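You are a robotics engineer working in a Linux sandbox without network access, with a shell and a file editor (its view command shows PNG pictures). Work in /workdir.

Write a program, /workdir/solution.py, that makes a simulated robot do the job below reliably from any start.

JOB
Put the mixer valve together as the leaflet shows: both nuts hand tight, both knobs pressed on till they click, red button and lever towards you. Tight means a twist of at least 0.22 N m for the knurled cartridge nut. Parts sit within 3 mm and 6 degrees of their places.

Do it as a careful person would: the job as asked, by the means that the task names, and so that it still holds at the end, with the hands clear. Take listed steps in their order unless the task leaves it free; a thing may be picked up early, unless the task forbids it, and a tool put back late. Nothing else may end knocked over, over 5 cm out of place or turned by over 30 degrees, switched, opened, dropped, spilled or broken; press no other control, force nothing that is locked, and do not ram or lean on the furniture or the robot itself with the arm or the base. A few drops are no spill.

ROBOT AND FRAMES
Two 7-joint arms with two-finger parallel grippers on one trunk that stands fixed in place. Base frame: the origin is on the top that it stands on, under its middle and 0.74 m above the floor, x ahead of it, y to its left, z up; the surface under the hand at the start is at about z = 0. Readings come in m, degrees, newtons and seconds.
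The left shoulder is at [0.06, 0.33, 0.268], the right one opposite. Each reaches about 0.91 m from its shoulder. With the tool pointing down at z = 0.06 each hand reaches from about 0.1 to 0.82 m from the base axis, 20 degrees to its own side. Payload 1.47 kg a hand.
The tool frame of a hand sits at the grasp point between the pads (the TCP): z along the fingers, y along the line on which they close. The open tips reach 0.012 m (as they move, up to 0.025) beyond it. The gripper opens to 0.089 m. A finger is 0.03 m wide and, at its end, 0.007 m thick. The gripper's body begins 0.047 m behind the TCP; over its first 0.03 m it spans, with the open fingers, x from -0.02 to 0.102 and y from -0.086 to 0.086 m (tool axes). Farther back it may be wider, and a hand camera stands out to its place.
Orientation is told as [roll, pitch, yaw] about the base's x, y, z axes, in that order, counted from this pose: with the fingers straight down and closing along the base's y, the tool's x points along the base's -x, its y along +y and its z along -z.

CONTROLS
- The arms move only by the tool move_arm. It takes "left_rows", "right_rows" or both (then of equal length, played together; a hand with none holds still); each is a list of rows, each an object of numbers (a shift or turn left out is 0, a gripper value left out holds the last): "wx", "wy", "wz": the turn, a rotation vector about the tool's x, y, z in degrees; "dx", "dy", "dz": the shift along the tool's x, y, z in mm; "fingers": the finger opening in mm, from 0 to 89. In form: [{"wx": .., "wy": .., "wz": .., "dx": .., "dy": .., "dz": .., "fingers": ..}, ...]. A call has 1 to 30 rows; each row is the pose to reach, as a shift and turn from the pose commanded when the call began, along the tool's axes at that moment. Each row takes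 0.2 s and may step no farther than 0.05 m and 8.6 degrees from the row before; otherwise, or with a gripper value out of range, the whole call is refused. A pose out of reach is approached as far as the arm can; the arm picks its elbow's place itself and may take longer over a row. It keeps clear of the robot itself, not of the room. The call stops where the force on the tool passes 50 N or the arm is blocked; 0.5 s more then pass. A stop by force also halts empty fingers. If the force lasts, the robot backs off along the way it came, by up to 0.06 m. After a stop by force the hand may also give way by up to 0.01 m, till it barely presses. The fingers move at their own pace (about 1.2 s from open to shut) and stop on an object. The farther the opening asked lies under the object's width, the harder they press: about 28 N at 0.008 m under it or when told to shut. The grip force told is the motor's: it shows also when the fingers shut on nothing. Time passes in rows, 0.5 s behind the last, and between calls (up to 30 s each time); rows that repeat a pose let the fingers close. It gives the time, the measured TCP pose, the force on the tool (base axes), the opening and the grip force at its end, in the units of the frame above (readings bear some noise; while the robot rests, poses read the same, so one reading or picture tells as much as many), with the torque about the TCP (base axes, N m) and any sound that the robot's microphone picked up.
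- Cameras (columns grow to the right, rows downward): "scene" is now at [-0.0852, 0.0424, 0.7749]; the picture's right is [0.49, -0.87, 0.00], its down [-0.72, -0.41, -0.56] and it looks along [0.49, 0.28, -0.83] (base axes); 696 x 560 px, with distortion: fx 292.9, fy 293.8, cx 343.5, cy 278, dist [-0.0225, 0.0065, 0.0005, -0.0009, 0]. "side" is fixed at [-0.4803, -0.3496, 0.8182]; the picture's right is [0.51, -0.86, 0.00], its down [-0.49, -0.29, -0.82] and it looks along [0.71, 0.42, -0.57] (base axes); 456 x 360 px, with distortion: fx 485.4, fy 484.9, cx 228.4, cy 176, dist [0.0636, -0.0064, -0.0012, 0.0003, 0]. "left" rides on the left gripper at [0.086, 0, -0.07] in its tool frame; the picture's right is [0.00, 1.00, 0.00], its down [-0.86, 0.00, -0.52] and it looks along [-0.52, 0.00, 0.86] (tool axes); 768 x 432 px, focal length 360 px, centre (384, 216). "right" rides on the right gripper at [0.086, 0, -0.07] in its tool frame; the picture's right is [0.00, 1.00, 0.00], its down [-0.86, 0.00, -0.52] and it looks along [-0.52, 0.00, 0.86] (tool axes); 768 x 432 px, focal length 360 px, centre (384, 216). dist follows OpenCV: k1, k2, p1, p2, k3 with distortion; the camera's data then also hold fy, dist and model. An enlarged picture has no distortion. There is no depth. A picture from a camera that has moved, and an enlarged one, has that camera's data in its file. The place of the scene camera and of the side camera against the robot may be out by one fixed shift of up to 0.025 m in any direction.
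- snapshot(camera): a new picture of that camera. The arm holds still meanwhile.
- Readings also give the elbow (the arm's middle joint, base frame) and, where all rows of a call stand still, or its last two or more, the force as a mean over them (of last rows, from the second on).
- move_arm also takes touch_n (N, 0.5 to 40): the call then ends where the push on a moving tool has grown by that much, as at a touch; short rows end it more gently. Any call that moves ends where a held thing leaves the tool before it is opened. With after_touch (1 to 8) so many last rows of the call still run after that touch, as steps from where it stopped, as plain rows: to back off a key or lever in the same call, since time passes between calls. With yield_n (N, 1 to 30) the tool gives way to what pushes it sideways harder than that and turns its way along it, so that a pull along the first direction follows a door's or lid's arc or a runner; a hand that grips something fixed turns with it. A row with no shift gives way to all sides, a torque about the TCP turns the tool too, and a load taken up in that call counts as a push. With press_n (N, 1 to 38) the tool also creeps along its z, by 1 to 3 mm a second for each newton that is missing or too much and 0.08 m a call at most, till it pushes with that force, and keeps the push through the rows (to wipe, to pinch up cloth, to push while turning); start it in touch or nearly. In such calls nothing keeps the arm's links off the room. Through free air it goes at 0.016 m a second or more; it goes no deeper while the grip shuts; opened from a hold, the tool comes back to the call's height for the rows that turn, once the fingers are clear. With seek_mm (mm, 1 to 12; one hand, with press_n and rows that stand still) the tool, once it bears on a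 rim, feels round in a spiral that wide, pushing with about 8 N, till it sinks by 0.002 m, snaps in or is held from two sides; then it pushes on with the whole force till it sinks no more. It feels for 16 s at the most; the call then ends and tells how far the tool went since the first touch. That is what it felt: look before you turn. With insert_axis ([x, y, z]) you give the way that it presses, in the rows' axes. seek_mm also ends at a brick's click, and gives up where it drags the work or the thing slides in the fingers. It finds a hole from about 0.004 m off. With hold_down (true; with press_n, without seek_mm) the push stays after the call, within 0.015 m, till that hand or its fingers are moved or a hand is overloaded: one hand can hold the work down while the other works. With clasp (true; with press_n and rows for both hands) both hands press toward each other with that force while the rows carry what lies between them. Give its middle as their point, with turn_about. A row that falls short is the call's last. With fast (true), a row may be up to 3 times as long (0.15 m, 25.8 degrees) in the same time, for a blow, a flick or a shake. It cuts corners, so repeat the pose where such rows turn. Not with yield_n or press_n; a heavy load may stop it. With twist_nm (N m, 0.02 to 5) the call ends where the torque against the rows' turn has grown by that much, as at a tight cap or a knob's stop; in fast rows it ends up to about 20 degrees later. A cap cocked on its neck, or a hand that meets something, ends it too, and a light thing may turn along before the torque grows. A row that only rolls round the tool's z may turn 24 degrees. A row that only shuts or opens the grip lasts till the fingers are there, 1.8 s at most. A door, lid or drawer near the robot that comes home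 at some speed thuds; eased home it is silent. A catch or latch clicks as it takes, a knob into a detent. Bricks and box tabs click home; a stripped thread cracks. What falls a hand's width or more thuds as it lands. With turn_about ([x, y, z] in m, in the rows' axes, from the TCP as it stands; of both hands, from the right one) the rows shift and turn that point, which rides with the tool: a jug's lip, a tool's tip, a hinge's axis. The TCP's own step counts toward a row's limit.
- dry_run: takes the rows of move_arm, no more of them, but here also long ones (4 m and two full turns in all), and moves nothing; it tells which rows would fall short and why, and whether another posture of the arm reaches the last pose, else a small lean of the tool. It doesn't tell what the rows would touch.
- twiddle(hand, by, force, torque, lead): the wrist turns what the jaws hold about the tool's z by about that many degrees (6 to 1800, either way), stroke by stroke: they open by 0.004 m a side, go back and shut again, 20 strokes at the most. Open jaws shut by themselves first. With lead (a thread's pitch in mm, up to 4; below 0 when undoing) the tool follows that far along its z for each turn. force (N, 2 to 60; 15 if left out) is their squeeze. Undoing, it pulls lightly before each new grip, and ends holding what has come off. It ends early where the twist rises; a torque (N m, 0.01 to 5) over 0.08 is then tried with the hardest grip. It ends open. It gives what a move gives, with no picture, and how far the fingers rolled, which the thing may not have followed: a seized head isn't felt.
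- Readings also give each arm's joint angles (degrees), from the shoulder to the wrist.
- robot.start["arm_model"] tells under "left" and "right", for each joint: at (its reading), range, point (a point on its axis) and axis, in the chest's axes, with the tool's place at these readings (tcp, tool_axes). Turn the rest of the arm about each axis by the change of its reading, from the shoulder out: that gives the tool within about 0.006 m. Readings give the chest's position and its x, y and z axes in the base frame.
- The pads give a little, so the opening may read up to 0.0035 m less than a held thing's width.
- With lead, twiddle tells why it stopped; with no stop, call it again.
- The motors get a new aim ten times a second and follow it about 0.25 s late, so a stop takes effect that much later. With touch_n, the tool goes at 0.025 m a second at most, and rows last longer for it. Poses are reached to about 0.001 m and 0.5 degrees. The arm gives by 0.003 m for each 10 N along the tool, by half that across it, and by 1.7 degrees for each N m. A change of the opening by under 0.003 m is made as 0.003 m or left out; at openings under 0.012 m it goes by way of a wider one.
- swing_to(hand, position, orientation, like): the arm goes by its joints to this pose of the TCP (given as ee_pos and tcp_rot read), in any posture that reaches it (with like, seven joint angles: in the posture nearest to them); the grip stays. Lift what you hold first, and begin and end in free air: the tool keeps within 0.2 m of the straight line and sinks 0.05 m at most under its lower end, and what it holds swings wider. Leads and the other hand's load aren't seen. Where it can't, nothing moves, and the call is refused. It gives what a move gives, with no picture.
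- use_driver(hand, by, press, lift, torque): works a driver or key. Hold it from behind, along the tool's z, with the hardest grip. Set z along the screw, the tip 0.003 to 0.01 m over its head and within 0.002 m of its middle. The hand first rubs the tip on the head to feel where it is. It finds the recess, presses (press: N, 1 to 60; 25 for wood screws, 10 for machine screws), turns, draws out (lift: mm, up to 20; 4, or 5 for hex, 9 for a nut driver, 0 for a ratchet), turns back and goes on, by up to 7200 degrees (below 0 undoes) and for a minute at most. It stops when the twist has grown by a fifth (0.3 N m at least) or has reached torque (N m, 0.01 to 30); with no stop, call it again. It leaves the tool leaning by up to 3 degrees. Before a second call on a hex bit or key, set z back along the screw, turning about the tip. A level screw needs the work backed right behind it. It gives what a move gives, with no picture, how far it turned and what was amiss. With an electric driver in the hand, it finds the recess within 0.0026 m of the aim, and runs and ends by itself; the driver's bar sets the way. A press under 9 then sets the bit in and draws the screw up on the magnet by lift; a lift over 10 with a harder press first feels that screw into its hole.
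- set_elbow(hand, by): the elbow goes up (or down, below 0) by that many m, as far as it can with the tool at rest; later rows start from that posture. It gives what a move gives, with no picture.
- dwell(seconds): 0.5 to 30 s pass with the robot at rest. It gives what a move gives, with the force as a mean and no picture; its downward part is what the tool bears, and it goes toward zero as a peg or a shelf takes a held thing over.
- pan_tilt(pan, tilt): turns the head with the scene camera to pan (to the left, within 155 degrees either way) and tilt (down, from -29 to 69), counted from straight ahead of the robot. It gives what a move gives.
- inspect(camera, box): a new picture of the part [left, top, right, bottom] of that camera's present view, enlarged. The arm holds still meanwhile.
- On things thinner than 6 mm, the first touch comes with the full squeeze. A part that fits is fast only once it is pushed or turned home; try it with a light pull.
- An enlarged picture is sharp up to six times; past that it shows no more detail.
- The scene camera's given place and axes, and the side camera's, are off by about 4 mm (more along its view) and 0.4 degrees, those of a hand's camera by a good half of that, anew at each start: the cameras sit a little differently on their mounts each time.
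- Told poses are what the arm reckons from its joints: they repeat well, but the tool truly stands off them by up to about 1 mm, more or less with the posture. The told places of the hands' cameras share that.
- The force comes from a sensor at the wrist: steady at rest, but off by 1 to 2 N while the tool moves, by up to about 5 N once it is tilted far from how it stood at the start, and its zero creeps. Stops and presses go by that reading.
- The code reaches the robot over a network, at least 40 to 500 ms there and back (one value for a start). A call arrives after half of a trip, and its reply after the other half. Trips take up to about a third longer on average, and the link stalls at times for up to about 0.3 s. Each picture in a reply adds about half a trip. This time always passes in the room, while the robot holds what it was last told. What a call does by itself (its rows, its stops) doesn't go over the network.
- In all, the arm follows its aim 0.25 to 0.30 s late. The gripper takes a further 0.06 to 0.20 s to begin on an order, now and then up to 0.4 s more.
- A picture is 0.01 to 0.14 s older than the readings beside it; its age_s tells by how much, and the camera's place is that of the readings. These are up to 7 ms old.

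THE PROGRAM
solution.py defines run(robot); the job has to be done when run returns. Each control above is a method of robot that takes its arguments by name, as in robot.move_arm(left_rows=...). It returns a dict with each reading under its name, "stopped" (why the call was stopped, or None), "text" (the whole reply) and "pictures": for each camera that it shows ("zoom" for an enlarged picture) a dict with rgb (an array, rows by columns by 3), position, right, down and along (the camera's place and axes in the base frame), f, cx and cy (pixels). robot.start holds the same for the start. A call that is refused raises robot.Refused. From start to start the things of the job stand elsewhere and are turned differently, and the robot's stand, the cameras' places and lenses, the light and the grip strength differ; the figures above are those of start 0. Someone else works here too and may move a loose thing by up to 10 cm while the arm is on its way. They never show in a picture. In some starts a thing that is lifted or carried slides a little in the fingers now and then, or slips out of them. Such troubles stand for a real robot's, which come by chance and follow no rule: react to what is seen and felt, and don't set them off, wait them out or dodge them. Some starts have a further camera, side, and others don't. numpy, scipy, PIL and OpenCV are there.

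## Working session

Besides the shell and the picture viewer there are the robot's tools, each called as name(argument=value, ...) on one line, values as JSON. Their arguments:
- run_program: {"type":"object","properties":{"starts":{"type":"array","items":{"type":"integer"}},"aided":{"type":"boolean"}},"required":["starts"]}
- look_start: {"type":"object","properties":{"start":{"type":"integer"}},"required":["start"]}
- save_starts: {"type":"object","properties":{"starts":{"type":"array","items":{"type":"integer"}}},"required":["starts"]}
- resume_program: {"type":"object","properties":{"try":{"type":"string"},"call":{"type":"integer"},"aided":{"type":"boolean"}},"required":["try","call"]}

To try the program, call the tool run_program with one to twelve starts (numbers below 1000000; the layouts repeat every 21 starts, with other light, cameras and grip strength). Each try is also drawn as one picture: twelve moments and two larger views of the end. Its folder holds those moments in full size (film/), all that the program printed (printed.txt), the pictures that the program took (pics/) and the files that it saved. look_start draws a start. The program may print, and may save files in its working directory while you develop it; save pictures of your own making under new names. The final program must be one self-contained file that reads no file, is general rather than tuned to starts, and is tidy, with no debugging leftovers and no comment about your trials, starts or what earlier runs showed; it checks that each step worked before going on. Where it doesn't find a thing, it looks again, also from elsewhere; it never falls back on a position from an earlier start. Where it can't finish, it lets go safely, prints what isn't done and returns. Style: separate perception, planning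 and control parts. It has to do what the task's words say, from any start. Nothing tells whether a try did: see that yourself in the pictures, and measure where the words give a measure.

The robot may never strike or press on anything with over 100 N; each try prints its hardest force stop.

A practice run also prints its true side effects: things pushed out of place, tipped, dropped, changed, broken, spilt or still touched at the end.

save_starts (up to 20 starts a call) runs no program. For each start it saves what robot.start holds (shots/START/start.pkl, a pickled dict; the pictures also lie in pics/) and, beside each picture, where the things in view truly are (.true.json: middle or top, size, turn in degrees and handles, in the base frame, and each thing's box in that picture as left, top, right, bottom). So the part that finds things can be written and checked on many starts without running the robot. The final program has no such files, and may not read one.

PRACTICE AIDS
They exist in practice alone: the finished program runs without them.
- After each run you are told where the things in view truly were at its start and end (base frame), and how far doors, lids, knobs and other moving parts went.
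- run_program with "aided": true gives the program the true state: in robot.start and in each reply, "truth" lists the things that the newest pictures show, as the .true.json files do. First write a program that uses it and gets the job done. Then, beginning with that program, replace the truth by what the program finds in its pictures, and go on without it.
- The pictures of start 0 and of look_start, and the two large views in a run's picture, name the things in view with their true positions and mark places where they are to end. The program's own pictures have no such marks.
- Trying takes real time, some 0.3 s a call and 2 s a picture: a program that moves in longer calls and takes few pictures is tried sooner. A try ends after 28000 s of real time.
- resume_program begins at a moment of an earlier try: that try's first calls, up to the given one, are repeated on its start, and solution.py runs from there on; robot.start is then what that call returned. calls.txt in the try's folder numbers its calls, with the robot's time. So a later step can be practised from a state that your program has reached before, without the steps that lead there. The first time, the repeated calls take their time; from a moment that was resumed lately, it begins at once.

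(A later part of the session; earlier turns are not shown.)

```bash
cd /workdir; cat tools/x_stress.py; cat tools/lg.py; cat tools/wrap.py
```

```text
def EXTRA(M,L,state,keep):
    import numpy as np
    S=M.STEPS
    S[2].foot=S[3].foot=70.3;S[4].foot=S[4].rest=86.3;S[4].entry=95
    for s in S[8:]: s.foot=s.rest=96.5
    M.Fitter.screw=lambda s,step,p:None
    M.Fitter.press=lambda s,step,p:None
    KEY={M.WHITE:'white',M.FLOW:'blue',M.NUTS:'nut',M.RING:'ring',M.SLEEVES:'sleeve',M.PLATE:'plate',M.KNOB:'temperature',M.LEVER:'lever'}
    def TR(kind):
        T=state.get('truth',[]);T=T.get('things',T) if isinstance(T,dict) else T
        return [(t['centre'],t['tilt'],t['yaw']) for t in T if KEY[kind] in t['name']]
    ins=M.Fitter.insert;todo={}
    def insert(F,arm,step):
        if not todo.pop(step.name,0): return ins(F,arm,step)
        W=F.world;rng=state['rng'];ap=None
        for k in range(30):
            near=rng.random()<.7
            tgt=M.apply(W.valve,[step.along+rng.normal(0,30),rng.normal(-5,25),rng.uniform(130,150)] if near else [rng.uniform(-220,220),rng.uniform(-200,90),rng.uniform(130,170)])
            yaws=range(0,360,30) if step.kind.turns==1 else [M.yaw_of(W.valve)+rng.normal(0,18)]
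            poses=np.array([M.shift(*tgt)@M.turn(z=y)@M.turn(x=rng.normal(0,2),y=rng.normal(0,3))@M.inv(arm.load.pose) for y in yaws])
            ap=M.cheapest(M.rate(W,arm,poses,poses,np.zeros(len(poses)),[70]))
            if ap: break
        F.lookout.travel(ap)
        part=arm.held();arm.load=None;v=rng.uniform(0,8);d=M.inv(arm.pose)[:3,:3]@(W.valve[:3,1]*.5+W.valve[:3,0]*rng.uniform(-1,1))*v
        arm.play([dict(dx=d[0]*k,dy=d[1]*k,dz=d[2]*k,**({'fingers':min(85,arm.span+25)} if k>1 else {})) for k in range(1,4)])
        L('DROP',M.as_six(M.inv(W.valve)@part.pose));state['dropt']=state['t']
        e=M.Slipped(part);e.seen=1;raise e
    M.Fitter.insert=insert
    tv=M.Lookout.travel
    def travel(s,ap):
        if state.get('dropt') and state['t']-state['dropt']>400 and not any(a.load for a in s.arms): raise M.GiveUp('too long')
        return tv(s,ap)
    M.Lookout.travel=travel
    def run(robot):
        lk=M.Lookout(robot);lk.prepare();F=M.Fitter(lk);W=lk.world
        state['rng']=np.random.default_rng(int(abs(robot.start['left_ee_pos'][0])*1e5)+int(robot.start['pictures']['scene']['f']*10))
        for step in S:
            todo[step.name]=1;state['dropt']=None
            try: F.carry_out(step);print('OK',KEY[step.kind],'%.0f'%(state['t']-(state['dropt'] or state['t'])),end='; ')
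            except M.GiveUp as e:
                print('\nFAIL',step.name,e,'t',state['t']);F.dropped=None;F.handler.looks=0
                if step.kind in (M.WHITE,M.FLOW) or S.index(step)==2: return
                W.loose=[p for p in W.loose];lk.astray.discard(step.kind)
    M.run=run
    o=M.Lookout.examine
    def ex(s,arm,part):
        r=o(s,arm,part);L('TRUE',part.kind.name,TR(part.kind));return r
    M.Lookout.examine=ex
import sys,re
# lg.py RUN [from to] [-m]   compact log; -m shows moves
a=[x for x in sys.argv[1:] if x[0]!='-'];mv='-m' in sys.argv;ob='-o' in sys.argv
import glob
f=glob.glob('/workdir/runs/'+a[0]+'/log.txt')[0];lo,hi=(float(a[1]),float(a[2])) if len(a)>1 else (0,1e9)
for l in open(f):
    try: t=float(l[:6])
    except: print(l.rstrip());continue
    if not lo<=t<=hi: continue
    l=re.sub(r'\["(left|right) joints allow[^"]*"\]','',l.rstrip());l=re.sub(r' +',' ',l).replace(', ',',').replace('np.float64','')
    l=re.sub(r'stopped in row (\d+) \((left|right) hand\): the force on the tool changed[^\[]*',r'TOUCH@\1 ',l).replace("'","").replace('touch_n','t')
    ismove=re.search(r'#\d+ (move_|swing|twidd|dwell)',l)
    if ismove and not mv and 'twidd' not in l and 'stopped' not in l and 'heard' not in l: continue
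    if ' observe ' in l and not ob: continue
    print(l[:330 if ' observe ' not in l else 700])
"""Dev wrapper: runs main.py with logging."""
import sys,time,pickle,traceback,os,types
import numpy as np
def run(robot):
    M=types.ModuleType('mainmod');sys.modules['mainmod']=M
    exec(compile(SOURCE,'main.py','exec'),M.__dict__)
    np.set_printoptions(precision=2,suppress=True,linewidth=250)
    log=open('log.txt','w');rec=[];state={'t':0,'n':0}
    def L(*a): print('%6.1f #%d'%(state['t'],state['n']),*a,file=log,flush=True)
    M.L=L
    def f(x): return np.round(np.asarray(x,float),1).tolist()
    class R:
        Refused=robot.Refused;start=robot.start
        def __getattr__(s,name):
            def call(**kw):
                state['n']+=1
                if time.time()-t0>5400: raise KeyboardInterrupt
                try: r=getattr(robot,name)(**kw)
                except robot.Refused as e: L('REFUSED',name,e);raise
                state['t']=r.get('time',state['t'])
                if name=='twiddle' and not state.get('tk'): state['tk']=1;L('keys',[k for k in r if not k.startswith(('left','right'))])
                if r.get('heard'): L('HEARD',r['heard'])
                if 'truth' in r and r['truth']: state['truth']=r['truth']
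                h=kw.get('hand') or ('left' if 'left_rows' in kw else 'right' if 'right_rows' in kw else None)
                if h and h+'_ee_pos' in r:
                    ex=[l for l in r['text'].split('\n') if l and 'joints allow' not in l and not l.startswith(('left_','right_','chest','head pan','time','stopped'))]
                    o={k:v for k,v in kw.items() if k not in('hand','left_rows','right_rows','position','orientation','like')}
                    rows=kw.get(h+'_rows')
                    L('  ',name[:5],h[0],(len(rows),{k:round(v,1) for k,v in rows[-1].items() if abs(v)>.05 or k=='fingers'}) if rows else '',o or '','->',f(np.array(r[h+'_ee_pos'])*1000),r[h+'_tcp_rot'],'q',np.round(r[h+'_joint angles']).astype(int).tolist(),
                      ('dq %.0f'%abs(np.array(r[h+'_joint angles'])-kw['like']).max()) if 'like' in kw else '','F',r[h+'_contact_force'],'Mz',r[h+'_moment'][2],'w',round(r[h+'_width']*1000,1),(r['stopped'] or '')[:110],ex or '')
                if name in('inspect','snapshot'): state['told']=M.camera_pose(list(r['pictures'].values())[0])
                return r
            return call
    orig=M.Arm.look
    def look(s,*a):
        v=orig(s,*a);v.n=state['n'];v.tool=s.pose;v.hand=s.hand;v.told=state['told'];return v
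    M.Arm.look=look
    def six(p): return f(M.as_six(p))
    def P(p): return '%s %.2f %s y%.1f t%.1f'%(p.kind.name,p.score,f(M.place(p.pose)),M.yaw_of(p.pose),M.tilt_of(p.pose))
    def hook(owner,name,after=None,before=None):
        o=getattr(owner,name,None)
        if o is None: return
        def w(*a,**k):
            if before: before(*a,**k)
            t=time.process_time()
            try: r=o(*a,**k)
            except Exception as e:
                if not getattr(e,'seen',0):
                    e.seen=1;L('EXC in',name,repr(e));print('%.0f'%state['t'],name,repr(e)[:110])
                raise
            dt=time.process_time()-t
            if after: after(r,dt,*a,**k)
            return r
        setattr(owner,name,w)
    def keep(tag,view,**kw): rec.append(dict(tag=tag,n=getattr(view,'n',state['n']),camera=view.pose,tcp=getattr(view,'tool',None),hand=getattr(view,'hand',None),told=getattr(view,'told',None),wood=view.wood,**kw))
    hook(M,'find_valve',lambda r,dt,*a:L('valve',round(r[0],2),six(r[1]) if r[1] is not None else None,'wood',a[0].wood))
    hook(M,'find_leaflet',lambda r,dt,*a:L('leaflet',round(r[0],2),six(r[1])))
    hook(M,'find_wall',lambda r,dt,*a:L('wall',six(M.inv(a[1])@r)))
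    hook(M,'find_valve_closely',lambda r,dt,*a:L('valve closely',round(r[0],2),six(r[1]),'wood',a[0].wood))
    def fm(r,dt,views,valve):
        L('mount error',M.as_six(r[0]),'valve',M.as_six(r[1]),[round(M.score_of(v.posed(v.pose@r[0]),M.VALVE_TOP,r[1]),2) for v in views])
        for v in views: keep('cal',v,error=r[0],valve=r[1])
    hook(M,'fit_mount',fm)
    NOM=M.frame([0,1,0],[-.856,0,-.517],[-.517,0,.856],[86,0,-70])
    hook(M.Lookout,'calibrate',lambda r,dt,s,arm:L('mount vs nominal',arm.hand,M.as_six(M.inv(NOM)@arm.mount)))
    hook(M,'align_to_valve',lambda r,dt,*a:L('scene shift',f(r.eye-a[0].eye)))
    def ob(r,dt,s,view,*a,**k):
        L('observe %.1fs'%dt,' | '.join(P(p) for p in s.world.loose));keep('observe',view,parts=[(p.kind.name,p.pose,p.score) for p in s.world.loose],valve=s.world.valve,leaflet=s.world.leaflet,wall=s.world.wall,angles=[x.angles for x in s.arms],openings=[x.opening for x in s.arms],wanted=[k.name for k in s.wanted],mounted=[(p.kind.name,p.pose) for p in s.world.mounted],window=a)
    hook(M.Lookout,'observe',ob)
    def rf(r,dt,view,part,*a): L('refind',P(r),'was',P(part));keep('refind',view,kind=r.kind.name,pose=r.pose,start=part.pose,score=r.score)
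    hook(M,'refind',rf)
    def ih(r,dt,view,part,tool,opening):
        a,b=M.inv(tool)@part.pose,M.inv(tool)@r.pose
        L('in hand %.1fs'%dt,r.kind.name,round(r.score,2),'change',M.place(b)-M.place(a),M.as_six(b@M.inv(a))[3:],'hold',M.place(b));keep('hand',view,kind=r.kind.name,pose=r.pose,start=part.pose,tool=tool,opening=opening,score=r.score)
    hook(M,'find_in_hand',ih)
    def os_(r,dt,view,kind,seat,screens):
        L('on seat',kind.name,round(r.score,2),M.as_six(M.inv(seat)@r.pose));keep('seat',view,kind=kind.name,pose=r.pose,start=seat,score=r.score)
    hook(M,'find_on_seat',os_)
    def ap(tag): return lambda r,dt,*a,**k:(tag!='plan_grasp' or not state.get('sd')) and L(tag,'%.1fs'%dt,(r.arm.hand,round(float(r.cost),2),'detours %d'%r.detours,f(M.place(r.low)),'lean %.0f'%(180-M.tilt_of(r.low)),np.round(r.low_angles).astype(int).tolist()) if r else None)
    hook(M,'plan_grasp',ap('plan_grasp'));hook(M,'plan_set_down',lambda r,dt,*a:(state.update(sd=0),ap('plan_set_down')(r,dt)),before=lambda *a:state.update(sd=1));hook(M,'plan_search_view',ap('plan_search'));hook(M,'plan_part_view',ap('plan_part_view'));hook(M,'plan_fastening',ap('plan_fastening'))
    hook(M,'plan_travel',lambda r,dt,*a:(dt>1 or r is None) and L('plan_travel %.1fs'%dt,r and [len(x) for x in r]))
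    hook(M.Fitter,'carry_out',before=lambda s,step:L('=== STEP',step.name))
    lg=M.Arm.let_go
    def let_go(s,o):
        if s.load: L('let go',P(s.held()),'bottom %.1f'%s.held().bottom)
        lg(s,o)
    M.Arm.let_go=let_go
    hook(M,'find_fallen',lambda r,dt,*a:L('fallen %.1fs'%dt,P(r),'mid',f(r.middle)))
    hook(M,'find_fallen_plate',lambda r,dt,*a:L('fallen %.1fs'%dt,P(r),'mid',f(r.middle)))
    for o,n in ((M.Fitter,'fit'),(M.Handler,'set_down'),(M.Lookout,'travel'),(M.Fitter,'withdraw'),(M.Fitter,'insert')): hook(o,n)
    hook(M.Handler,'set_down',before=lambda s,arm,*a:print(' %.0f down'%state['t'],end=' '))
    hook(M.Lookout,'search',before=lambda s:print('s',end=''))
    t0=time.time()
    try:
        EXTRA(M,L,state,keep) if EXTRA else None
        M.run(R())
    except KeyboardInterrupt: print('DEV CUT')
    except Exception:
        L(traceback.format_exc());print(traceback.format_exc()[-500:])
    finally:
        pickle.dump(rec,open('rec.pkl','wb'));print('t',state['t'],'real %.0f cpu %.0f'%(time.time()-t0,time.process_time()))
```

```bash
cd /workdir; cat runs/027_start4/printed.txt | cut -c1-260; python3 tools/lg.py 027_start4 | grep -n "STEP" | cut -c1-80
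```

```text
s 91 down  137 down OK white 130; ss 241 down 279 fit Slipped('the blue cartridge slipped from the fingers')
ss 325 down OK blue 168; s430 fit Slipped('the cartridge nut slipped from the fingers')
sOK nut 86; ssOK nut 46; s 626 down OK ring 97; s816 insert Setback("the sleeve doesn't go on")
 816 down 926 insert Setback("the sleeve doesn't go on")
 926 down 957 fit Slipped('the sleeve slipped from the fingers')
s1069 insert Setback("the sleeve doesn't go on")
 1069 down 1178 insert Setback("the sleeve doesn't go on")
 1178 down 1192 fit GiveUp('too long')

FAIL sleeve on the hot side too long t 1192.4
sssOK sleeve 84; s1296 travel Setback('there is no free way')
ssOK plate 68; s 1567 down 1698 fit Slipped('the temperature knob slipped from the fingers')
s 1788 down OK temperature 400; 1876 fit Slipped('the lever knob slipped from the fingers')
s 1953 down s 2080 down  2154 down OK lever 221; t 2239.3 real 4753 cpu 697
12: 28.2 #36 === STEP white cartridge into the hot bore
62: 184.8 #113 === STEP blue cartridge into the cold bore
132: 375.5 #211 === STEP nut on the hot side
178: 483.4 #269 === STEP nut on the cold side
207: 554.8 #311 === STEP stop ring on the white cartridge
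246: 675.0 #376 === STEP sleeve on the hot side
361:1192.4 #567 === STEP sleeve on the cold side
405:1296.0 #613 === STEP face plate
465:1429.9 #671 === STEP temperature knob
629:1854.4 #793 === STEP lever knob
```

```bash
cd /workdir; python3 tools/lg.py 027_start4 690 830 -m | grep -v " fallen " | cut -c1-210 | tail -50
```

```text
 702.8 #395 on seat sleeve 0.53 [ 4.94 -1.5 6.13 7.31 -16.31 0.12]
 702.8 #395 plan_search 0.1s (left,-0.59,detours 0,[465.8,221.2,260.0],lean 0,[15,-11,0,123,0,68,45])
 707.0 #396 swing l -> [465.7,221.0,260.6] [0.1,-0.2,-150.3] q [14,-10,1,123,0,68,44] dq 1 F [-0.6,0.2,0.5] Mz 0.0 w 70.4
 707.0 #397 plan_part_view 0.2s (right,24.76,detours 0,[146.3,71.6,147.5],lean 0,[78,-5,0,137,0,48,-42])
 715.9 #398 swing l -> [285.1,35.2,477.2] [0.3,0.0,171.9] q [50,-14,2,90,1,104,44] dq 2 F [-0.4,-0.1,0.2] Mz 0.0 w 70.4
 717.5 #399 swing l -> [59.7,130.5,630.8] [0.1,0.4,134.4] q [88,-17,1,57,0,140,44] dq 2 F [-0.3,0.4,0.4] Mz 0.01 w 70.4
 719.2 #400 swing r -> [257.0,28.2,422.2] [-0.1,0.1,-57.3] q [60,-11,1,96,0,94,-62] dq 1 F [0.4,-0.6,0.1] Mz 0.01 w 70.4
 720.9 #401 swing r -> [146.0,71.6,147.4] [-0.1,0.1,-59.9] q [73,-5,5,137,1,48,-43] dq 5 F [0.4,-0.6,-0.1] Mz 0.01 w 70.4
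 720.9 #403 refind sleeve 0.89 [157.3,53.9,0.0] y0.0 t0.0 was sleeve 0.88 [158.1,53.5,0.0] y0.0 t0.0
 720.9 #403 refind sleeve 0.89 [157.3,53.9,-0.0] y0.0 t0.0 was sleeve 0.87 [156.3,54.3,0.0] y0.0 t0.0
 720.9 #403 TRUE sleeve [([0.375,0.137,0.103],36,45.0),([0.158,0.054,0.023],0,27.0)]
 720.9 #403 plan_grasp 0.2s (right,18.52,detours 0,[157.3,53.9,50.6],lean 0,[76,6,0,144,0,30,-59])
 728.0 #404 move_ r (1,{fingers: 55.3}) -> [146.5,71.5,147.6] [-0.1,0.2,-59.9] q [73,-5,5,137,1,48,-43] F [0.5,-0.5,-0.1] Mz 0.01 w 55.3
 730.8 #405 move_ r (3,{dx: -20.8,dy: 0.6,dz: 51.9,wx: -0.1,wy: -0.2,wz: -14.9}) {t: 4.0} -> [157.4,54.4,95.7] [-0.1,-0.3,-45.0] q [72,-1,4,142,0,39,-59] F [0.6,-0.6,-0.1] Mz 0.01 w 55.3
 733.8 #406 move_ r (12,{dy: -0.3,dz: 45.1,wx: -0.1,wy: 0.3}) {t: 4.0} -> [157.7,54.3,50.6] [0.2,0.0,-45.0] q [72,6,4,144,-1,30,-58] F [0.5,-0.5,-0.1] Mz 0.0 w 55.3
 735.8 #407 move_ r (1,{fingers: 0.0}) -> [157.7,54.1,50.4] [0.2,0.0,-45.0] q [72,6,4,144,-1,30,-58] F [0.5,-0.6,0.1] Mz 0.01 w 41.6
 737.8 #408 move_ r (7,{dx: 0.1,dy: -0.1,dz: -90.2,wx: 0.2}) -> [156.7,53.4,140.9] [0.2,0.1,-45.0] q [71,-7,5,140,1,47,-60] F [0.7,-0.4,-0.7] Mz 0.01 w 41.6
 739.8 #409 swing r -> [391.6,135.3,185.0] [0.3,0.0,-60.5] q [53,21,2,96,-1,62,-64] dq 2 F [0.6,-0.6,-1.0] Mz 0.0 w 41.6
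 739.8 #410 in hand 0.3s sleeve 0.6 change [-0.51 0.17 0.11] [-0.07 -0.37 -0. ] hold [-0.37 0.09 50.5 ]
 741.4 #411 move_ r (2,{dx: 0.6,dy: -0.9,dz: 11.5,wx: 0.2,wy: 0.4}) -> [389.9,135.5,174.6] [0.0,0.3,-60.5] q [53,22,2,98,0,61,-64] F [0.6,-0.4,-0.3] Mz 0.01 w 41.2
 743.7 #412 move_ r (8,{dx: -0.6,dy: 0.6,dz: 38.1,wx: -0.1,wy: 0.1}) {t: 4.0} -> [390.8,136.5,143.5] [0.0,0.3,-60.5] q [52,24,2,100,-1,56,-64] F [0.5,-0.6,0.2] Mz 0.01 w 41.2 TOUCH@8 
 745.1 #413 move_ r (4,{dx: 0.2,dz: -42.1}) -> [390.1,135.3,185.8] [0.0,0.3,-60.5] q [52,21,3,96,-1,62,-64] F [0.6,-0.4,-0.9] Mz 0.01 w 41.2
 745.1 #414 in hand 0.3s sleeve 0.58 change [-0.2 -0.06 -0.28] [ 0.13 -0.28 0. ] hold [-0.57 0.03 50.23]
 746.6 #415 move_ r (2,{dx: -0.2,dy: 0.4,dz: 12.6,wx: -0.3,wy: 0.3}) -> [391.1,135.3,173.1] [0.2,0.7,-60.5] q [52,22,3,98,-1,60,-65] F [0.7,-0.6,-0.6] Mz 0.01 w 41.2
 748.9 #416 move_ r (8,{dx: -0.1,dy: -0.6,dz: 36.9,wx: -0.1,wy: -0.1}) {t: 4.0} -> [391.1,136.1,143.5] [0.2,0.7,-60.5] q [52,24,3,100,-1,56,-64] F [0.2,-1.1,0.5] Mz 0.01 w 41.2 TOUCH@8 
 766.2 #417 move_ r (3,{}) {press_n: 8,seek_mm: 3} -> [393.7,134.4,143.3] [0.9,1.0,-60.2] q [50,23,5,101,-2,55,-64] F [1.4,1.4,6.6] Mz 0.02 w 41.2 [the right tool went since the first touch: [0.0023,-0.0024,0.0
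 767.4 #418 move_ r (27,{dx: -0.9,dy: -0.8,dz: 52.3}) {t: 5.0} -> [393.7,132.8,143.4] [0.7,1.0,-60.3] q [49,23,5,101,-2,55,-64] F [0.6,-0.4,0.4] Mz 0.0 w 41.2 TOUCH@3 
 768.8 #419 move_ r (4,{dx: 0.7,dy: 0.5,dz: -42.0}) -> [393.4,132.3,185.6] [0.6,0.9,-60.3] q [49,20,6,98,-2,61,-64] F [0.6,-0.6,-0.7] Mz 0.0 w 41.2
 768.8 #420 in hand 0.3s sleeve 0.59 change [-0.38 -0.1 -0.19] [ 0.18 -0.62 0. ] hold [-0.95 -0.07 50.04]
 770.3 #421 move_ r (2,{dx: 3.7,dy: -1.1,dz: 12.6,wx: 0.2,wy: 0.4}) -> [391.0,135.0,172.8] [0.6,0.9,-60.3] q [49,21,6,99,-2,59,-64] F [0.5,-0.6,-0.5] Mz 0.01 w 41.2
 772.6 #422 move_ r (8,{dx: -0.2,dy: -0.7,dz: 36.8,wx: 0.2,wy: 0.4}) {t: 4.0} -> [390.5,135.8,143.2] [0.2,1.1,-60.3] q [49,24,6,100,-2,55,-64] F [0.6,-0.9,0.6] Mz 0.01 w 41.2 TOUCH@8 
 789.9 #423 move_ r (3,{}) {press_n: 8,seek_mm: 4} -> [390.7,136.3,143.0] [0.4,1.7,-61.0] q [48,24,8,101,-2,55,-63] F [-0.4,1.3,6.7] Mz -0.02 w 41.2 [the right tool went since the first touch: [0.0002,0.0004,-0
 791.1 #424 move_ r (27,{dx: -1.6,dy: -0.4,dz: 52.3}) {t: 5.0} -> [390.9,134.8,143.0] [0.4,1.7,-60.5] q [47,23,8,101,-2,55,-64] F [0.6,-0.5,0.6] Mz 0.01 w 41.2 TOUCH@3 
 792.5 #425 move_ r (4,{dx: 1.3,dy: 0.3,dz: -42.2}) -> [391.5,133.8,185.7] [0.3,1.3,-60.5] q [47,21,8,98,-2,61,-64] F [0.7,-0.8,-0.8] Mz 0.0 w 41.2
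 792.5 #426 in hand 0.3s sleeve 0.6 change [-0.29 0.05 -0.12] [-0.09 -0.58 -0. ] hold [-1.23 -0.02 49.92]
 794.0 #427 move_ r (2,{dx: 1.2,dy: -0.2,dz: 12.8,wx: -0.1,wy: 0.5}) -> [389.8,135.6,172.2] [0.5,1.7,-60.5] q [47,21,8,99,-2,59,-64] F [0.4,-0.8,-0.6] Mz 0.01 w 41.2
 796.3 #428 move_ r (8,{dx: -2.0,dy: 0.2,dz: 36.2,wx: 0.1,wy: 0.1}) {t: 4.0} -> [390.9,135.3,143.1] [0.1,1.9,-60.5] q [47,24,8,101,-2,55,-64] F [0.7,-0.7,0.2] Mz 0.0 w 41.2 TOUCH@8 
 813.5 #429 move_ r (3,{}) {press_n: 8,seek_mm: 5} -> [395.9,137.9,142.9] [0.2,2.4,-60.3] q [45,24,10,100,-2,55,-64] F [-2.8,0.5,6.5] Mz 0.0 w 41.2 [the right tool went since the first touch: [0.0046,0.0022,0.0
 814.7 #430 move_ r (27,{dx: -2.2,dy: -0.2,dz: 52.2}) {t: 5.0} -> [395.9,137.8,142.8] [0.0,2.3,-60.3] q [45,24,10,100,-2,55,-64] F [0.0,-1.8,1.0] Mz 0.0 w 41.2 TOUCH@3 
 816.1 #431 move_ r (4,{dx: 1.7,dz: -42.3}) -> [395.8,137.9,185.6] [0.1,2.4,-60.3] q [45,22,10,96,-2,61,-64] F [0.8,-1.1,-0.2] Mz 0.01 w 41.2
 816.1 #431 EXC in insert Setback("the sleeve doesnt go on")
 816.1 #432 in hand 0.3s sleeve 0.49 change [-0.24 0.04 -0.15] [-0.08 -0.51 0. ] hold [-1.47 0.02 49.77]
 816.1 #432 plan_set_down 0.7s (right,105.96,detours 0,[197.3,-83.5,49.8],lean 2,[60,-13,0,165,3,30,-152])
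 820.0 #433 swing r -> [269.9,33.5,220.0] [0.1,0.2,30.9] q [59,-9,0,128,0,61,-151] dq 1 F [0.7,-1.0,-0.5] Mz 0.01 w 40.9
 821.5 #434 swing r -> [201.2,-81.8,139.8] [0.2,2.5,29.7] q [59,-28,0,158,2,52,-152] dq 0 F [1.0,-0.7,-0.9] Mz 0.01 w 40.9
 821.5 #435 in hand 0.3s sleeve 0.51 change [0.49 0.09 2.69] [-0.18 0.87 0. ] hold [-0.98 0.11 52.45]
 825.4 #436 move_ r (3,{dx: 1.3,dy: 0.3,dz: 72.5,wx: 0.1,wy: -1.0,wz: 0.2}) {t: 4.0} -> [196.9,-84.0,67.2] [0.1,1.5,29.7] q [60,-18,1,165,2,34,-151] F [0.5,-0.7,-0.3] Mz 0.01 w 40.9
 828.5 #437 move_ r (17,{dx: -1.0,dy: 0.3,dz: 24.7,wz: 0.2}) {t: 4.0} -> [197.4,-82.8,52.7] [0.1,1.5,29.1] q [60,-14,1,165,2,30,-150] F [0.2,-0.9,0.5] Mz 0.0 w 40.9 TOUCH@13 
 828.5 #437 let go sleeve 0.00 [197.0,-82.8,0.2] y74.1 t0.0 bottom 0.2
 829.7 #438 move_ r (1,{fingers: 54.6}) -> [197.4,-82.8,52.7] [0.1,1.5,29.1] q [60,-14,1,165,2,30,-150] F [0.6,-0.9,0.0] Mz 0.0 w 54.0
```

```bash
cd /workdir; cat src/d_find.py
```

```text
# =============================================================================
# Perception: finding the valve, its surroundings and the loose parts
# =============================================================================

LIKELY = 0.45  # the least score of a match that is worth a closer look
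SURE = 0.55  # the least score of a close match that is acted on
TRUSTED = 0.65  # the least score of a match from afar that is seldom false
CONVINCING = 0.72  # ... that needs no second opinion
SPARE = 13.0  # the fingers open this much wider than a part


@dataclass(eq=False)
class Kind:
    """A sort of part: how it looks and how it is held."""
    name: str
    body: Body
    key: tuple  # the paint that gives it away: (paint, height, blob radius)
    bands: tuple  # the stretches by which it may be held, the usual one first: (width, bottom, top)
    tips: float  # height of the finger tips on the part in the usual grip
    turns: int = 1  # how many turns about the upright look different
    spins: tuple = tuple(range(0, 360, 15))  # turns of the hand in the usual grip
    alongs: tuple = (0,)  # places along its x at which it may be held

    @property
    def width(self):
        return self.bands[0][0]

    @property
    def core(self):
        """The body without a knob's button or lever."""
        return BARE_KNOB if self.body in (TEMPERATURE_KNOB, LEVER_KNOB) else self.body

    @property
    def reversible(self):
        return self.body in (SLEEVE, STOP_RING)


CARTRIDGE_BANDS = ((18.1, 27, 41), (24.0, 3, 26))
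KNOB_GRIP = {"bands": ((41.4, 0, 27),), "tips": 11.0, "spins": (90, 60, 75, 105, 120, 240, 255, 270, 285, 300)}
WHITE = Kind("white cartridge", WHITE_CARTRIDGE, (GREY, 32, 7), CARTRIDGE_BANDS, 29.0)
FLOW = Kind("blue cartridge", BLUE_CARTRIDGE, (BLUE, 24, 8), CARTRIDGE_BANDS, 29.0)
NUTS = Kind("cartridge nut", NUT, (BRASS, 13, 12), ((35.0, 0, 15),), 5.5)
RING = Kind("stop ring", STOP_RING, (RED, 7, 10), ((29.6, 0, 9),), 2.0)
SLEEVES = Kind("sleeve", SLEEVE, (DARK, 45, 12), ((42.3, 0, 45),), 27.0)
PLATE = Kind("face plate", FACE_PLATE, (GREY, 10, 30), ((56.0, 0, 8),), 1.5, 40, (0, 180), (0, -20, 20, -40, 40))
KNOB = Kind("temperature knob", TEMPERATURE_KNOB, (GREY, 29, 12), turns=18, **KNOB_GRIP)
LEVER = Kind("lever knob", LEVER_KNOB, (GREY, 29, 12), turns=24, **KNOB_GRIP)
KINDS = (WHITE, FLOW, NUTS, RING, SLEEVES, PLATE, KNOB, LEVER)


@dataclass(eq=False)
class Part:
    kind: Kind
    pose: np.ndarray
    score: float = 0.0

    @property
    def middle(self):
        return apply(self.pose, self.kind.body.middle)

    @property
    def bottom(self):
        return apply(self.pose, self.kind.body.creases[:, :3])[:, 2].min()

    @property
    def shape(self):
        return self.kind.body, self.pose


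def level_grid(pose, half_x, half_y, step, height=0.0):
    x, y = np.meshgrid(np.arange(-half_x, half_x + 1, step), np.arange(-half_y, half_y + 1, step))
    return apply(pose, np.dstack([x, y, np.full(x.shape, height)]).astype(float))


def wood_tones(view, points):
    """The bench's tones, from points of which most lie on bare wood."""
    rgb = view.sample(points).reshape(-1, 3)
    shades = tones(rgb[rgb.any(1)])
    return np.median(shades[shades[:, 1] > np.percentile(shades[:, 1], 20)], axis=0)


def blobs(view, grid, key, most, visible=None):
    """The points of a grid where a paint is densest; visible(points) tells where to trust the picture."""
    paint, height, radius = key
    points = grid + height * UP
    step = norm(grid[0, 1] - grid[0, 0])
    amount = paint_maps(view.sample(points), view.wood)[paint]
    if visible:
        amount *= cv2.resize(visible(points[1::3, 1::3]).astype(np.float32), amount.shape[::-1])
    density = cv2.GaussianBlur(amount, (0, 0), 0.7 * radius / step)
    density -= 0.6 * cv2.GaussianBlur(amount, (0, 0), 2.0 * radius / step)
    peaks = (density >= cv2.dilate(density, np.ones((int(radius / step) * 2 + 3,) * 2))) & (density > 0.05)
    return grid[peaks][np.argsort(-density[peaks])[:most]]


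def turned(pose, angles, about=(0, 0, 0)):
    """The pose turned about the upright through one of its points."""
    pivot = apply(pose, about)
    return [shift(*pivot) @ turn(z=angle) @ shift(*-pivot) @ pose for angle in angles]


def find_valve(view):
    """The valve's score and pose in a wide picture."""
    grid = level_grid(shift(380), 400, 600, 4)
    best = (0.0, None)
    for spot in blobs(view, grid, (BRASS, 45, 35), 3):
        coarse = view.near(spot, 200, 3.5)
        _, pose = best_match(coarse, VALVE, turned(shift(*spot), range(0, 360, 8)), disc(30, 5), most=90)
        fine = view.near(spot, 200, 1.3)
        fit = best_match(fine, VALVE, turned(pose, np.arange(-6, 7, 1.5)), disc(9, 1.5))
        best = fit if fit[0] > best[0] else best
    return best


def find_leaflet(view, valve):
    """The score and pose of the leaflet, which stands behind the valve."""
    pose = valve @ shift(y=230)
    for grain, span, reach in ((8.0, 36, 220), (4.0, 6, 30), (1.6, 2, 8)):
        angles = np.arange(-span, span + 0.1, grain / 2)
        score, pose = best_match(view.near(place(pose) + 130 * UP, 300 + reach, grain), LEAFLET,
                                 turned(pose, angles), disc(reach, 1.2 * grain))
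    return score, pose


def find_wall(view, valve, leaflet):
    """A pose on the bench's back edge with y into the wall; just behind the leaflet if no edge shows."""
    behind = apply(inv(valve) @ leaflet, [[-210, 90, 0], [210, 90, 0]])[:, 1].max()
    best = (0.012, valve @ shift(y=behind))
    for angle in np.arange(-8, 9):
        band = valve @ shift(y=behind + 110) @ turn(z=angle)
        rgb = view.sample(level_grid(band, 620, 140, 3))
        shades = cv2.blur(tones(rgb)[..., 1], (15, 1))
        fall = np.where(rgb[:-4].any(-1) & rgb[4:].any(-1), shades[:-4] - shades[4:], 0)
        strength = np.clip(fall, -0.1, 0.1).mean(1)
        if strength.max() > best[0]:
            best = (strength.max(), band @ shift(y=3 * (strength.argmax() + 2) - 140))
    return best[1]


def locate(view, kind, stance, spot, reach, turns, screens=()):
    """The best fit of a part in a given stance, with its middle within reach of a spot on the bench."""
    body = kind.body
    middle = apply(stance, body.middle)
    pose = shift(spot[0] - middle[0], spot[1] - middle[1]) @ stance
    centre = apply(pose, body.middle)
    grain = max(1.4, body.size / 35) if turns > 1 else 1.2
    coarse = view.near(centre, body.size + reach + 4, grain)
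    _, pose = best_match(coarse, body, turned(pose, np.arange(turns) * 360 / turns, body.middle),
                         disc(reach, 1.5 * grain), screens, most=110)
    fine = view.near(centre, body.size + reach + 4, max(0.8, 0.9 / view.density(centre)))
    angles = np.linspace(-1, 1, 5) * 200 / turns if turns > 1 else [0]
    score, pose = best_match(fine, body, turned(pose, angles, body.middle), disc(2.5 * grain, 0.8), screens)
    return Part(kind, pose, score)


def lean_plate(view, plate):
    """The best fit of the face plate, which may lie flat, on its rest, or lean on something."""
    close = view.near(plate.middle, 130, max(1.2, 0.9 / view.density(plate.middle)))
    sight = (view.eye - plate.middle) / (view.eye - plate.middle)[2]
    starts = [shift(*plate.middle + (height - plate.middle[2]) * sight) @ turn(z=yaw_of(plate.pose)) @ turn(*tilt)
              @ shift(*-FACE_PLATE.middle)
              for height, *tilt in ((4, 0, 0), (15, 0, 0), (11, 0, 5), (11, 0, -5), (11, 13, 0), (11, -13, 0))]
    face_up = min(swivelled(plate.pose, FACE_PLATE.middle, ((0, 0, 0), (180, 0, 0))), key=tilt_of)
    if plate.middle[2] > 16 or tilt_of(face_up) > 6:
        starts.append(face_up)
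    fits = []
    for start in starts:
        leans = tilt_of(start) > 1 or start is face_up
        _, pose = best_match(close, FACE_PLATE, turned(start, (-3, 0, 3), FACE_PLATE.middle), disc(7, 1.5), most=130)
        sigma = (3, 3, 3, 4, 2, 2) if leans else (3, 3, 1 + 2 * (start[2, 3] > 1), 0, 0, 2)
        pose = refine(view, FACE_PLATE, pose, sigma, axes=pose, windows=(4, 3, 2, 1.2, 0.8, 0.6))
        fit = Part(PLATE, pose, score_of(view, FACE_PLATE, pose))
        if leans:
            fit.score -= 0.02 + 0.04 * (abs(fit.bottom) > 2.5) + 0.1 * (fit.middle[2] < 8)
        fits.append(fit)
    return grounded(view, max(fits, key=lambda fit: fit.score))


def read_dots(view, plate):
    """The face plate the way round that its dots tell; without dots it lies face down."""
    poses = swivelled(plate.pose, FACE_PLATE.middle, ((0, 0, 0), (0, 0, 180), (180, 0, 0)))
    scores = np.array([score_of(view, FACE_PLATE, pose) for pose in poses])
    best = (scores * [1, 1, 0.68]).argmax()
    not_edge_on = ramp(abs(plate.pose[:3, 2] @ unit(view.eye - plate.middle)), 0, 0.3)
    return Part(PLATE, poses[best], (scores * [1, 1, 0.8])[best] * not_edge_on)


def grounded(view, part):
    """The part set right on the bench, if it is that near to it."""
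    return Part(part.kind, resting(view, *part.shape, 0), part.score) if -6 < part.bottom < 2.5 else part


def score_at(close, body, pose, screens=()):
    return best_match(close, body, [pose], np.zeros((1, 3)), screens)[0]


def score_of(view, body, pose, screens=(), grain=0.6):
    centre = apply(pose, body.middle)
    return score_at(view.near(centre, body.size + 4, max(grain, 0.9 / view.density(centre))), body, pose, screens)


def rated(view, kind, pose, screens):
    """A part with its score, which is marked down unless edges show all round it, as in a match with a mere line."""
    part = Part(kind, pose)
    close = view.near(part.middle, kind.body.size + 4, max(0.6, 0.9 / view.density(part.middle)))
    pixels, normals = edge_normals(close, inv(close.pose) @ pose, edge_points(close, kind.body, pose, screens, 400))
    column, row = np.clip(pixels.astype(int), 0, close.extent - 1).T
    fits = ((normals @ [1, -1j]) ** 2 * close.edges[row, column]).real
    sectors = np.angle((pixels - close.centre) @ [1, 1j], deg=True) // 60
    means = sorted(fits[sectors == k].mean() for k in range(-3, 3) if (sectors == k).sum() > 4)
    all_round = ramp(means[1], 0.05, 0.35) if len(means) > 2 else 0
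    return Part(kind, pose, score_at(close, kind.body, pose, screens) * (0.6 + 0.4 * all_round))


def overlap(a, b):
    """Whether two parts claim the same room."""
    small, big = sorted((a, b), key=lambda part: part.kind.body.size)
    if norm(a.middle - b.middle) > a.kind.body.size + b.kind.body.size:
        return False
    if small.kind is PLATE:
        return norm(a.middle - b.middle) < 60
    points = np.vstack([big.kind.body.skin[:, :3], big.kind.body.creases[:, :3]])
    inside = small.kind.body.distance(apply(inv(small.pose) @ big.pose, points)) < -3
    return inside.sum() > 2 or big.kind is not PLATE and norm(a.middle - b.middle) < 20


def best_apart(parts, wanted):
    """The best parts that don't overlap, no more of a kind than are wanted. The big plate is seldom mistaken."""
    kept, left = [], list(wanted)
    for part in sorted(parts, key=lambda p: -p.score - 0.2 * (p.kind is PLATE and p.score > TRUSTED)):
        if part.kind in left and not any(overlap(part, other) for other in kept):
            kept.append(part)
            left.remove(part.kind)
    return kept


def find_standing(view, kind, grid, visible):
    """Where a picture may show a part on its foot, on a grid."""
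    for spot in blobs(view, grid, kind.key, 6 if kind.key[0] == GREY else 4, visible):
        part = locate(view, kind, shift(), spot, 30 if kind is PLATE else 20, kind.turns)
        yield lean_plate(view, part) if kind is PLATE and part.score > 0.35 else part


def stances(kind):
    """Turnings that point a part's axis in all directions."""
    rings = ((0, 1), (30, 6), (60, 12), (90, 24), (120, 12), (150, 6), (180, 1))
    return [turn(z=azimuth) @ turn(y=tilt) for tilt, count in rings if tilt <= 90 or not kind.reversible
            for azimuth in range(0, 180 if tilt == 90 and kind.reversible else 360, 360 // count)]


def swivelled(pose, about, turns):
    """The pose turned by rotation vectors of its own frame about one of its points."""
    return [pose @ shift(*about) @ turn(*vector) @ shift(*-about) for vector in turns]


def resting(view, body, pose, level):
    """The pose slid along the line of sight until the body rests on a level."""
    sight = view.eye - apply(pose, body.middle)
    return shift(*sight * (level - apply(pose, body.creases[:, :3])[:, 2].min()) / sight[2]) @ pose


def evidence(view, body, pose, score, screens):
    """A score, weighted by how much of the picture the pose explains and by the colours that it hides."""
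    pixels = view.project(apply(pose, edge_points(view, body, pose, screens)[:, :3]))
    cells = np.unique(np.floor(pixels / view.density(place(pose)) / 2.5) @ [1, 1j])
    shown = body.skin_from(apply(inv(pose), view.eye), pose[2, :3], 60)[:, 6]
    hidden = [paint for paint in (RED, BLUE, BRASS) if paint in body.skin[:, 6] and (shown == paint).sum() < 3]
    return score * len(cells) ** 0.25 * 0.88 ** len(hidden)


def settle(view, kind, pose, level, steady, screens):
    """A round part from a rough pose: either steady on a level, or leaning or lying on something above it."""
    core, about = kind.core, kind.core.middle
    centre = apply(pose, about)
    close = view.near(centre, kind.body.size + 22, max(0.7, 0.9 / view.density(centre)))
    sight = (view.eye - centre) / (view.eye - centre)[2]
    if steady:
        _, pose = best_match(close, core, turned(pose, np.arange(-9, 10, 3), about), disc(3, 0.75), screens)
    else:
        for step, heights in ((12, (0, 9, 18)), (7, (-4, 0, 4)), (4, (0,))):
            offsets = np.vstack([disc(0.35 * step, 0.12 * step) + height * sight for height in heights])
            _, pose = best_match(close, core, swivelled(pose, about, disc(step, step)), offsets, screens, most=160)
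    if kind.turns > 1:
        rolls = swivelled(pose, about, [(0, 0, angle) for angle in range(0, 360, 8)])
        pose = max(rolls, key=lambda p: evidence(close, kind.body, p, score_at(close, kind.body, p, screens), screens))
    sigma = (2, 2, 0.3, 0.5, 0.5, 4) if steady else (2, 2, 4, 4, 4, 4)
    pose = refine(view, kind.body, pose, sigma, screens, windows=(1.8, 1.2, 0.8, 0.6, 0.5))
    if Part(kind, pose).bottom < -2 and not steady:
        pose = resting(view, kind.body, pose, 0)
    return rated(view, kind, pose, screens)


def find_fallen(view, kind, spot, reach, screens=()):
    """The best fit of a round part in any stance, near a spot on what it lies on."""
    core, centre = kind.core, spot + 16 * UP
    coarse = view.near(centre, core.size + reach + 16, 1.3)
    rough = []
    for stance in stances(kind):
        pose = resting(view, core, shift(*centre - apply(stance, core.middle)) @ stance, spot[2])
        score, pose = best_match(coarse, core, [pose], disc(reach, 1.8), screens, most=130)
        rough.append((evidence(coarse, core, pose, score, screens), pose))
    poses = [pose for _, pose in sorted(rough, key=lambda fit: -fit[0])]
    steadies = [pose for pose in poses if round(tilt_of(pose)) % 90 == 0]
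    fits = [(1.0, settle(view, kind, pose, spot[2], True, screens)) for pose in steadies[:4]]
    fits += [(0.93, settle(view, kind, pose, spot[2], False, screens)) for pose in poses[:4]]
    return max(fits, key=lambda fit: fit[0] * evidence(view, *fit[1].shape, fit[1].score, screens))[1]


def find_fallen_plate(view, spot, reach):
    """The best fit of the face plate at any slant, near a spot on what it lies on."""
    tilts = ((0, 0), (0, 10), (0, -10), (0, 22), (0, -22), (20, 0), (-20, 0), (40, 0), (-40, 0))
    stances_tried = [shift(z=spot[2] - Part(PLATE, turn(*tilt)).bottom) @ turn(*tilt) for tilt in tilts]
    fits = sorted((locate(view, PLATE, stance, spot, reach, PLATE.turns) for stance in stances_tried),
                  key=lambda fit: -fit.score)
    fits = [lean_plate(view, lean_plate(view, fit)) for fit in fits[:3]]
    return read_dots(view, max(fits, key=lambda fit: fit.score))


def find_strays(view, kind, grid, visible, bare, screens, hints=()):
    """Where a picture may show a part in any stance, near the hints or on a grid.

    A grey part is only convincing where bare(points) tells that nothing grey is behind it.
    """
    paint, height, radius = kind.key
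    grey = paint in (GREY, DARK)
    spots = list(hints)
    for spot in blobs(view, grid, (GREY if grey else paint, min(height, 33), radius), 12,
                      lambda points: visible(points) & bare(points) if grey else visible(points)):
        if all(norm((spot - other)[:2]) > 16 for other in spots):
            spots.append(spot)
    for spot in spots[:3 if kind is PLATE else 5]:
        part = find_fallen_plate(view, spot, 36) if kind is PLATE else find_fallen(view, kind, spot, 22, screens)
        points = apply(part.pose, kind.body.corners)
        part.score *= 0.72 + 0.28 * ramp(bare(points).mean(), 0.3, 0.75) if grey else 1
        if np.mean(np.any([body.contains(apply(inv(pose), points)) for body, pose in screens], axis=0)) < 0.2:
            yield part


def refind(view, part, screens=()):
    """A part at rest, measured in a close picture."""
    kind, body = part.kind, part.kind.body
    if kind is PLATE:
        return read_dots(view, lean_plate(view, part))
    close = view.near(part.middle, body.size + 12, 0.6)
    turns = kind.turns > 1 or 5 < tilt_of(part.pose) < 175
    angles = range(0, 360, 5) if turns and tilt_of(part.pose) < 5 else range(-9, 10, 3) if turns else [0]
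    _, pose = best_match(close, body, turned(part.pose, angles, kind.core.middle), disc(6, 0.6), screens)
    pose = refine(view, body, pose, (2, 2, 0.7, 0, 0, 3 * turns), screens, windows=(1.2, 0.7, 0.45))
    return grounded(view, rated(view, kind, pose, screens))


def find_in_hand(view, part, tool, opening):
    """A held part, which may have slid or swung between the pads since it was at `part.pose`."""
    body, screens = part.kind.body, [(fingers_body(round(opening, 1)), tool)]
    close = view.near(part.middle, body.size + 18, 0.6 if body.size < 60 else 1.0)
    pads = tool @ shift(z=finger_reach(opening) - 8)
    offsets = disc(12, 0.75)[:, [0, 2, 1]] @ tool[:3, :3].T
    sigma = (2, 0.5, 2, 3 if part.kind is PLATE else 0.5, 3, 3 * (part.kind.turns > 1))
    wobbles = np.outer((0, -1, 1), (5, 0, 0) if part.kind is PLATE else (0, 0, 6))[:3 if part.kind.turns > 1 else 1]

    def fitted(start):
        pose = refine(view, body, start, sigma, screens, tool, windows=(1.2, 0.8, 0.5, 0.4, 0.4))
        return Part(part.kind, pose, score_of(view, body, pose, screens, 0.25))

    best = fitted(part.pose)
    for swings_tried in ((0,), (-6, 6), (-12, 12, -18, 18, -25, 25)):
        for swing, wobble in itertools.product(swings_tried, wobbles):
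            start = pads @ turn(y=swing) @ inv(pads) @ part.pose @ turn(*wobble)
            fit = fitted(best_match(close, body, [start], offsets, screens)[1])
            best = fit if fit.score > best.score + 0.03 else best
        if best.score > 0.62:
            break
    return best


def find_on_seat(view, kind, seat, screens):
    """A part on or above its seat, where it may also have stuck askew."""
    body = kind.body
    close = view.near(apply(seat, body.middle) + 12 * UP, body.size + 30, 0.6 if kind is not PLATE else 1.0)

    def fitted(starts, reach, tilt):
        offsets = np.vstack([disc(reach, reach / (2 + (reach > 2))) + rise * UP for rise in np.arange(-2, 44, 0.75)])
        _, pose = best_match(close, body, starts, offsets, screens)
        sigma = (reach / 2, reach / 2, 2, tilt, tilt, 3 * (kind.turns > 1))
        pose = refine(view, body, pose, sigma, screens, windows=(1.2, 0.8, 0.5, 0.4))
        return Part(kind, pose, score_of(view, body, pose, screens))

    straight = fitted([seat], 1.2, 1)
    if straight.score > 0.7:
        return straight
    yaws = range(-24, 25, 12) if kind in (KNOB, LEVER) else range(-4, 5, 4) if kind is PLATE else [0]
    starts = [pose for yaw in yaws for pose in swivelled(seat @ turn(z=yaw), kind.core.middle, disc(16, 8))]
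    askew = fitted(starts, 4.5, 4)
    return askew if askew.score > straight.score + 0.08 else straight


def find_valve_closely(view, valve):
    """The valve's score and pose in a hand's picture, from a rough pose."""
    close = view.near(place(valve), 200, 2.0)
    score, pose = best_match(close, VALVE, turned(valve, range(-6, 7, 2)), disc(45, 2.5), most=130)
    return score, refine(view, VALVE, pose, (3, 3, 0, 0, 0, 2), windows=(4, 3, 2, 1.2))


def find_bores(view, valve):
    """Where the mouths of the two bores show in a close picture."""
    close = view.near(apply(valve, [0, 0, 60]), 100, 0.6)
    _, pose = best_match(close, VALVE_TOP, turned(valve, range(-2, 3)), disc(13, 0.7))
    pose = refine(view, VALVE_TOP, pose, (1, 1, 3, 0, 0, 1), windows=(1.2, 0.9, 0.7, 0.5))
    return view.project(apply(pose, MOUTHS))


def fit_mount(views, valve):
    """From pictures of the valve from several sides: how the camera is off its given place, and the valve's pose."""
    sigma = np.array([2.5, 2.5, 3, 0.15, 0.15, 0.15, 4, 4, 1])
    bores = [find_bores(view, valve) for view in views]

    def placement(x, view):
        return view.pose @ nudge(x[:6]), valve @ shift(*x[6:8]) @ turn(z=x[8])

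    def misses(x):
        rows = [x / sigma]
        for view, pixels in zip(views, bores):
            camera, pose = placement(x, view)
            mouths = apply(pose, MOUTHS)
            rows.append((view.posed(camera).project(mouths) - pixels).ravel() / view.density(mouths[0]) / 0.3)
        return np.concatenate(rows)

    x = least_squares(misses, np.zeros(9)).x
    x = fit_edges(views, VALVE_TOP, placement, sigma, windows=(0.9, 0.7, 0.5, 0.4, 0.4), start=x)
    return nudge(x[:6]), placement(x, views[0])[1]


def align_to_valve(view, valve):
    """The view with its camera shifted so that it shows the valve where that is known to be."""
    score, seen = best_match(view.near(place(valve), 200, 1.3), VALVE, [valve], disc(45, 1.5), most=130)
    if score < LIKELY:
        return view
    camera = shift(*place(valve) - place(seen)) @ view.pose
    sight = view.near(place(valve), 1, 1).pose

    def placement(x, _):
        return shift(*sight[:3, :3] @ x) @ camera, valve

    fit = fit_edges([view], VALVE, placement, (3, 3, 12), windows=(4, 3, 2, 1.5, 1.5))
    return view.posed(placement(fit, view)[0])
```

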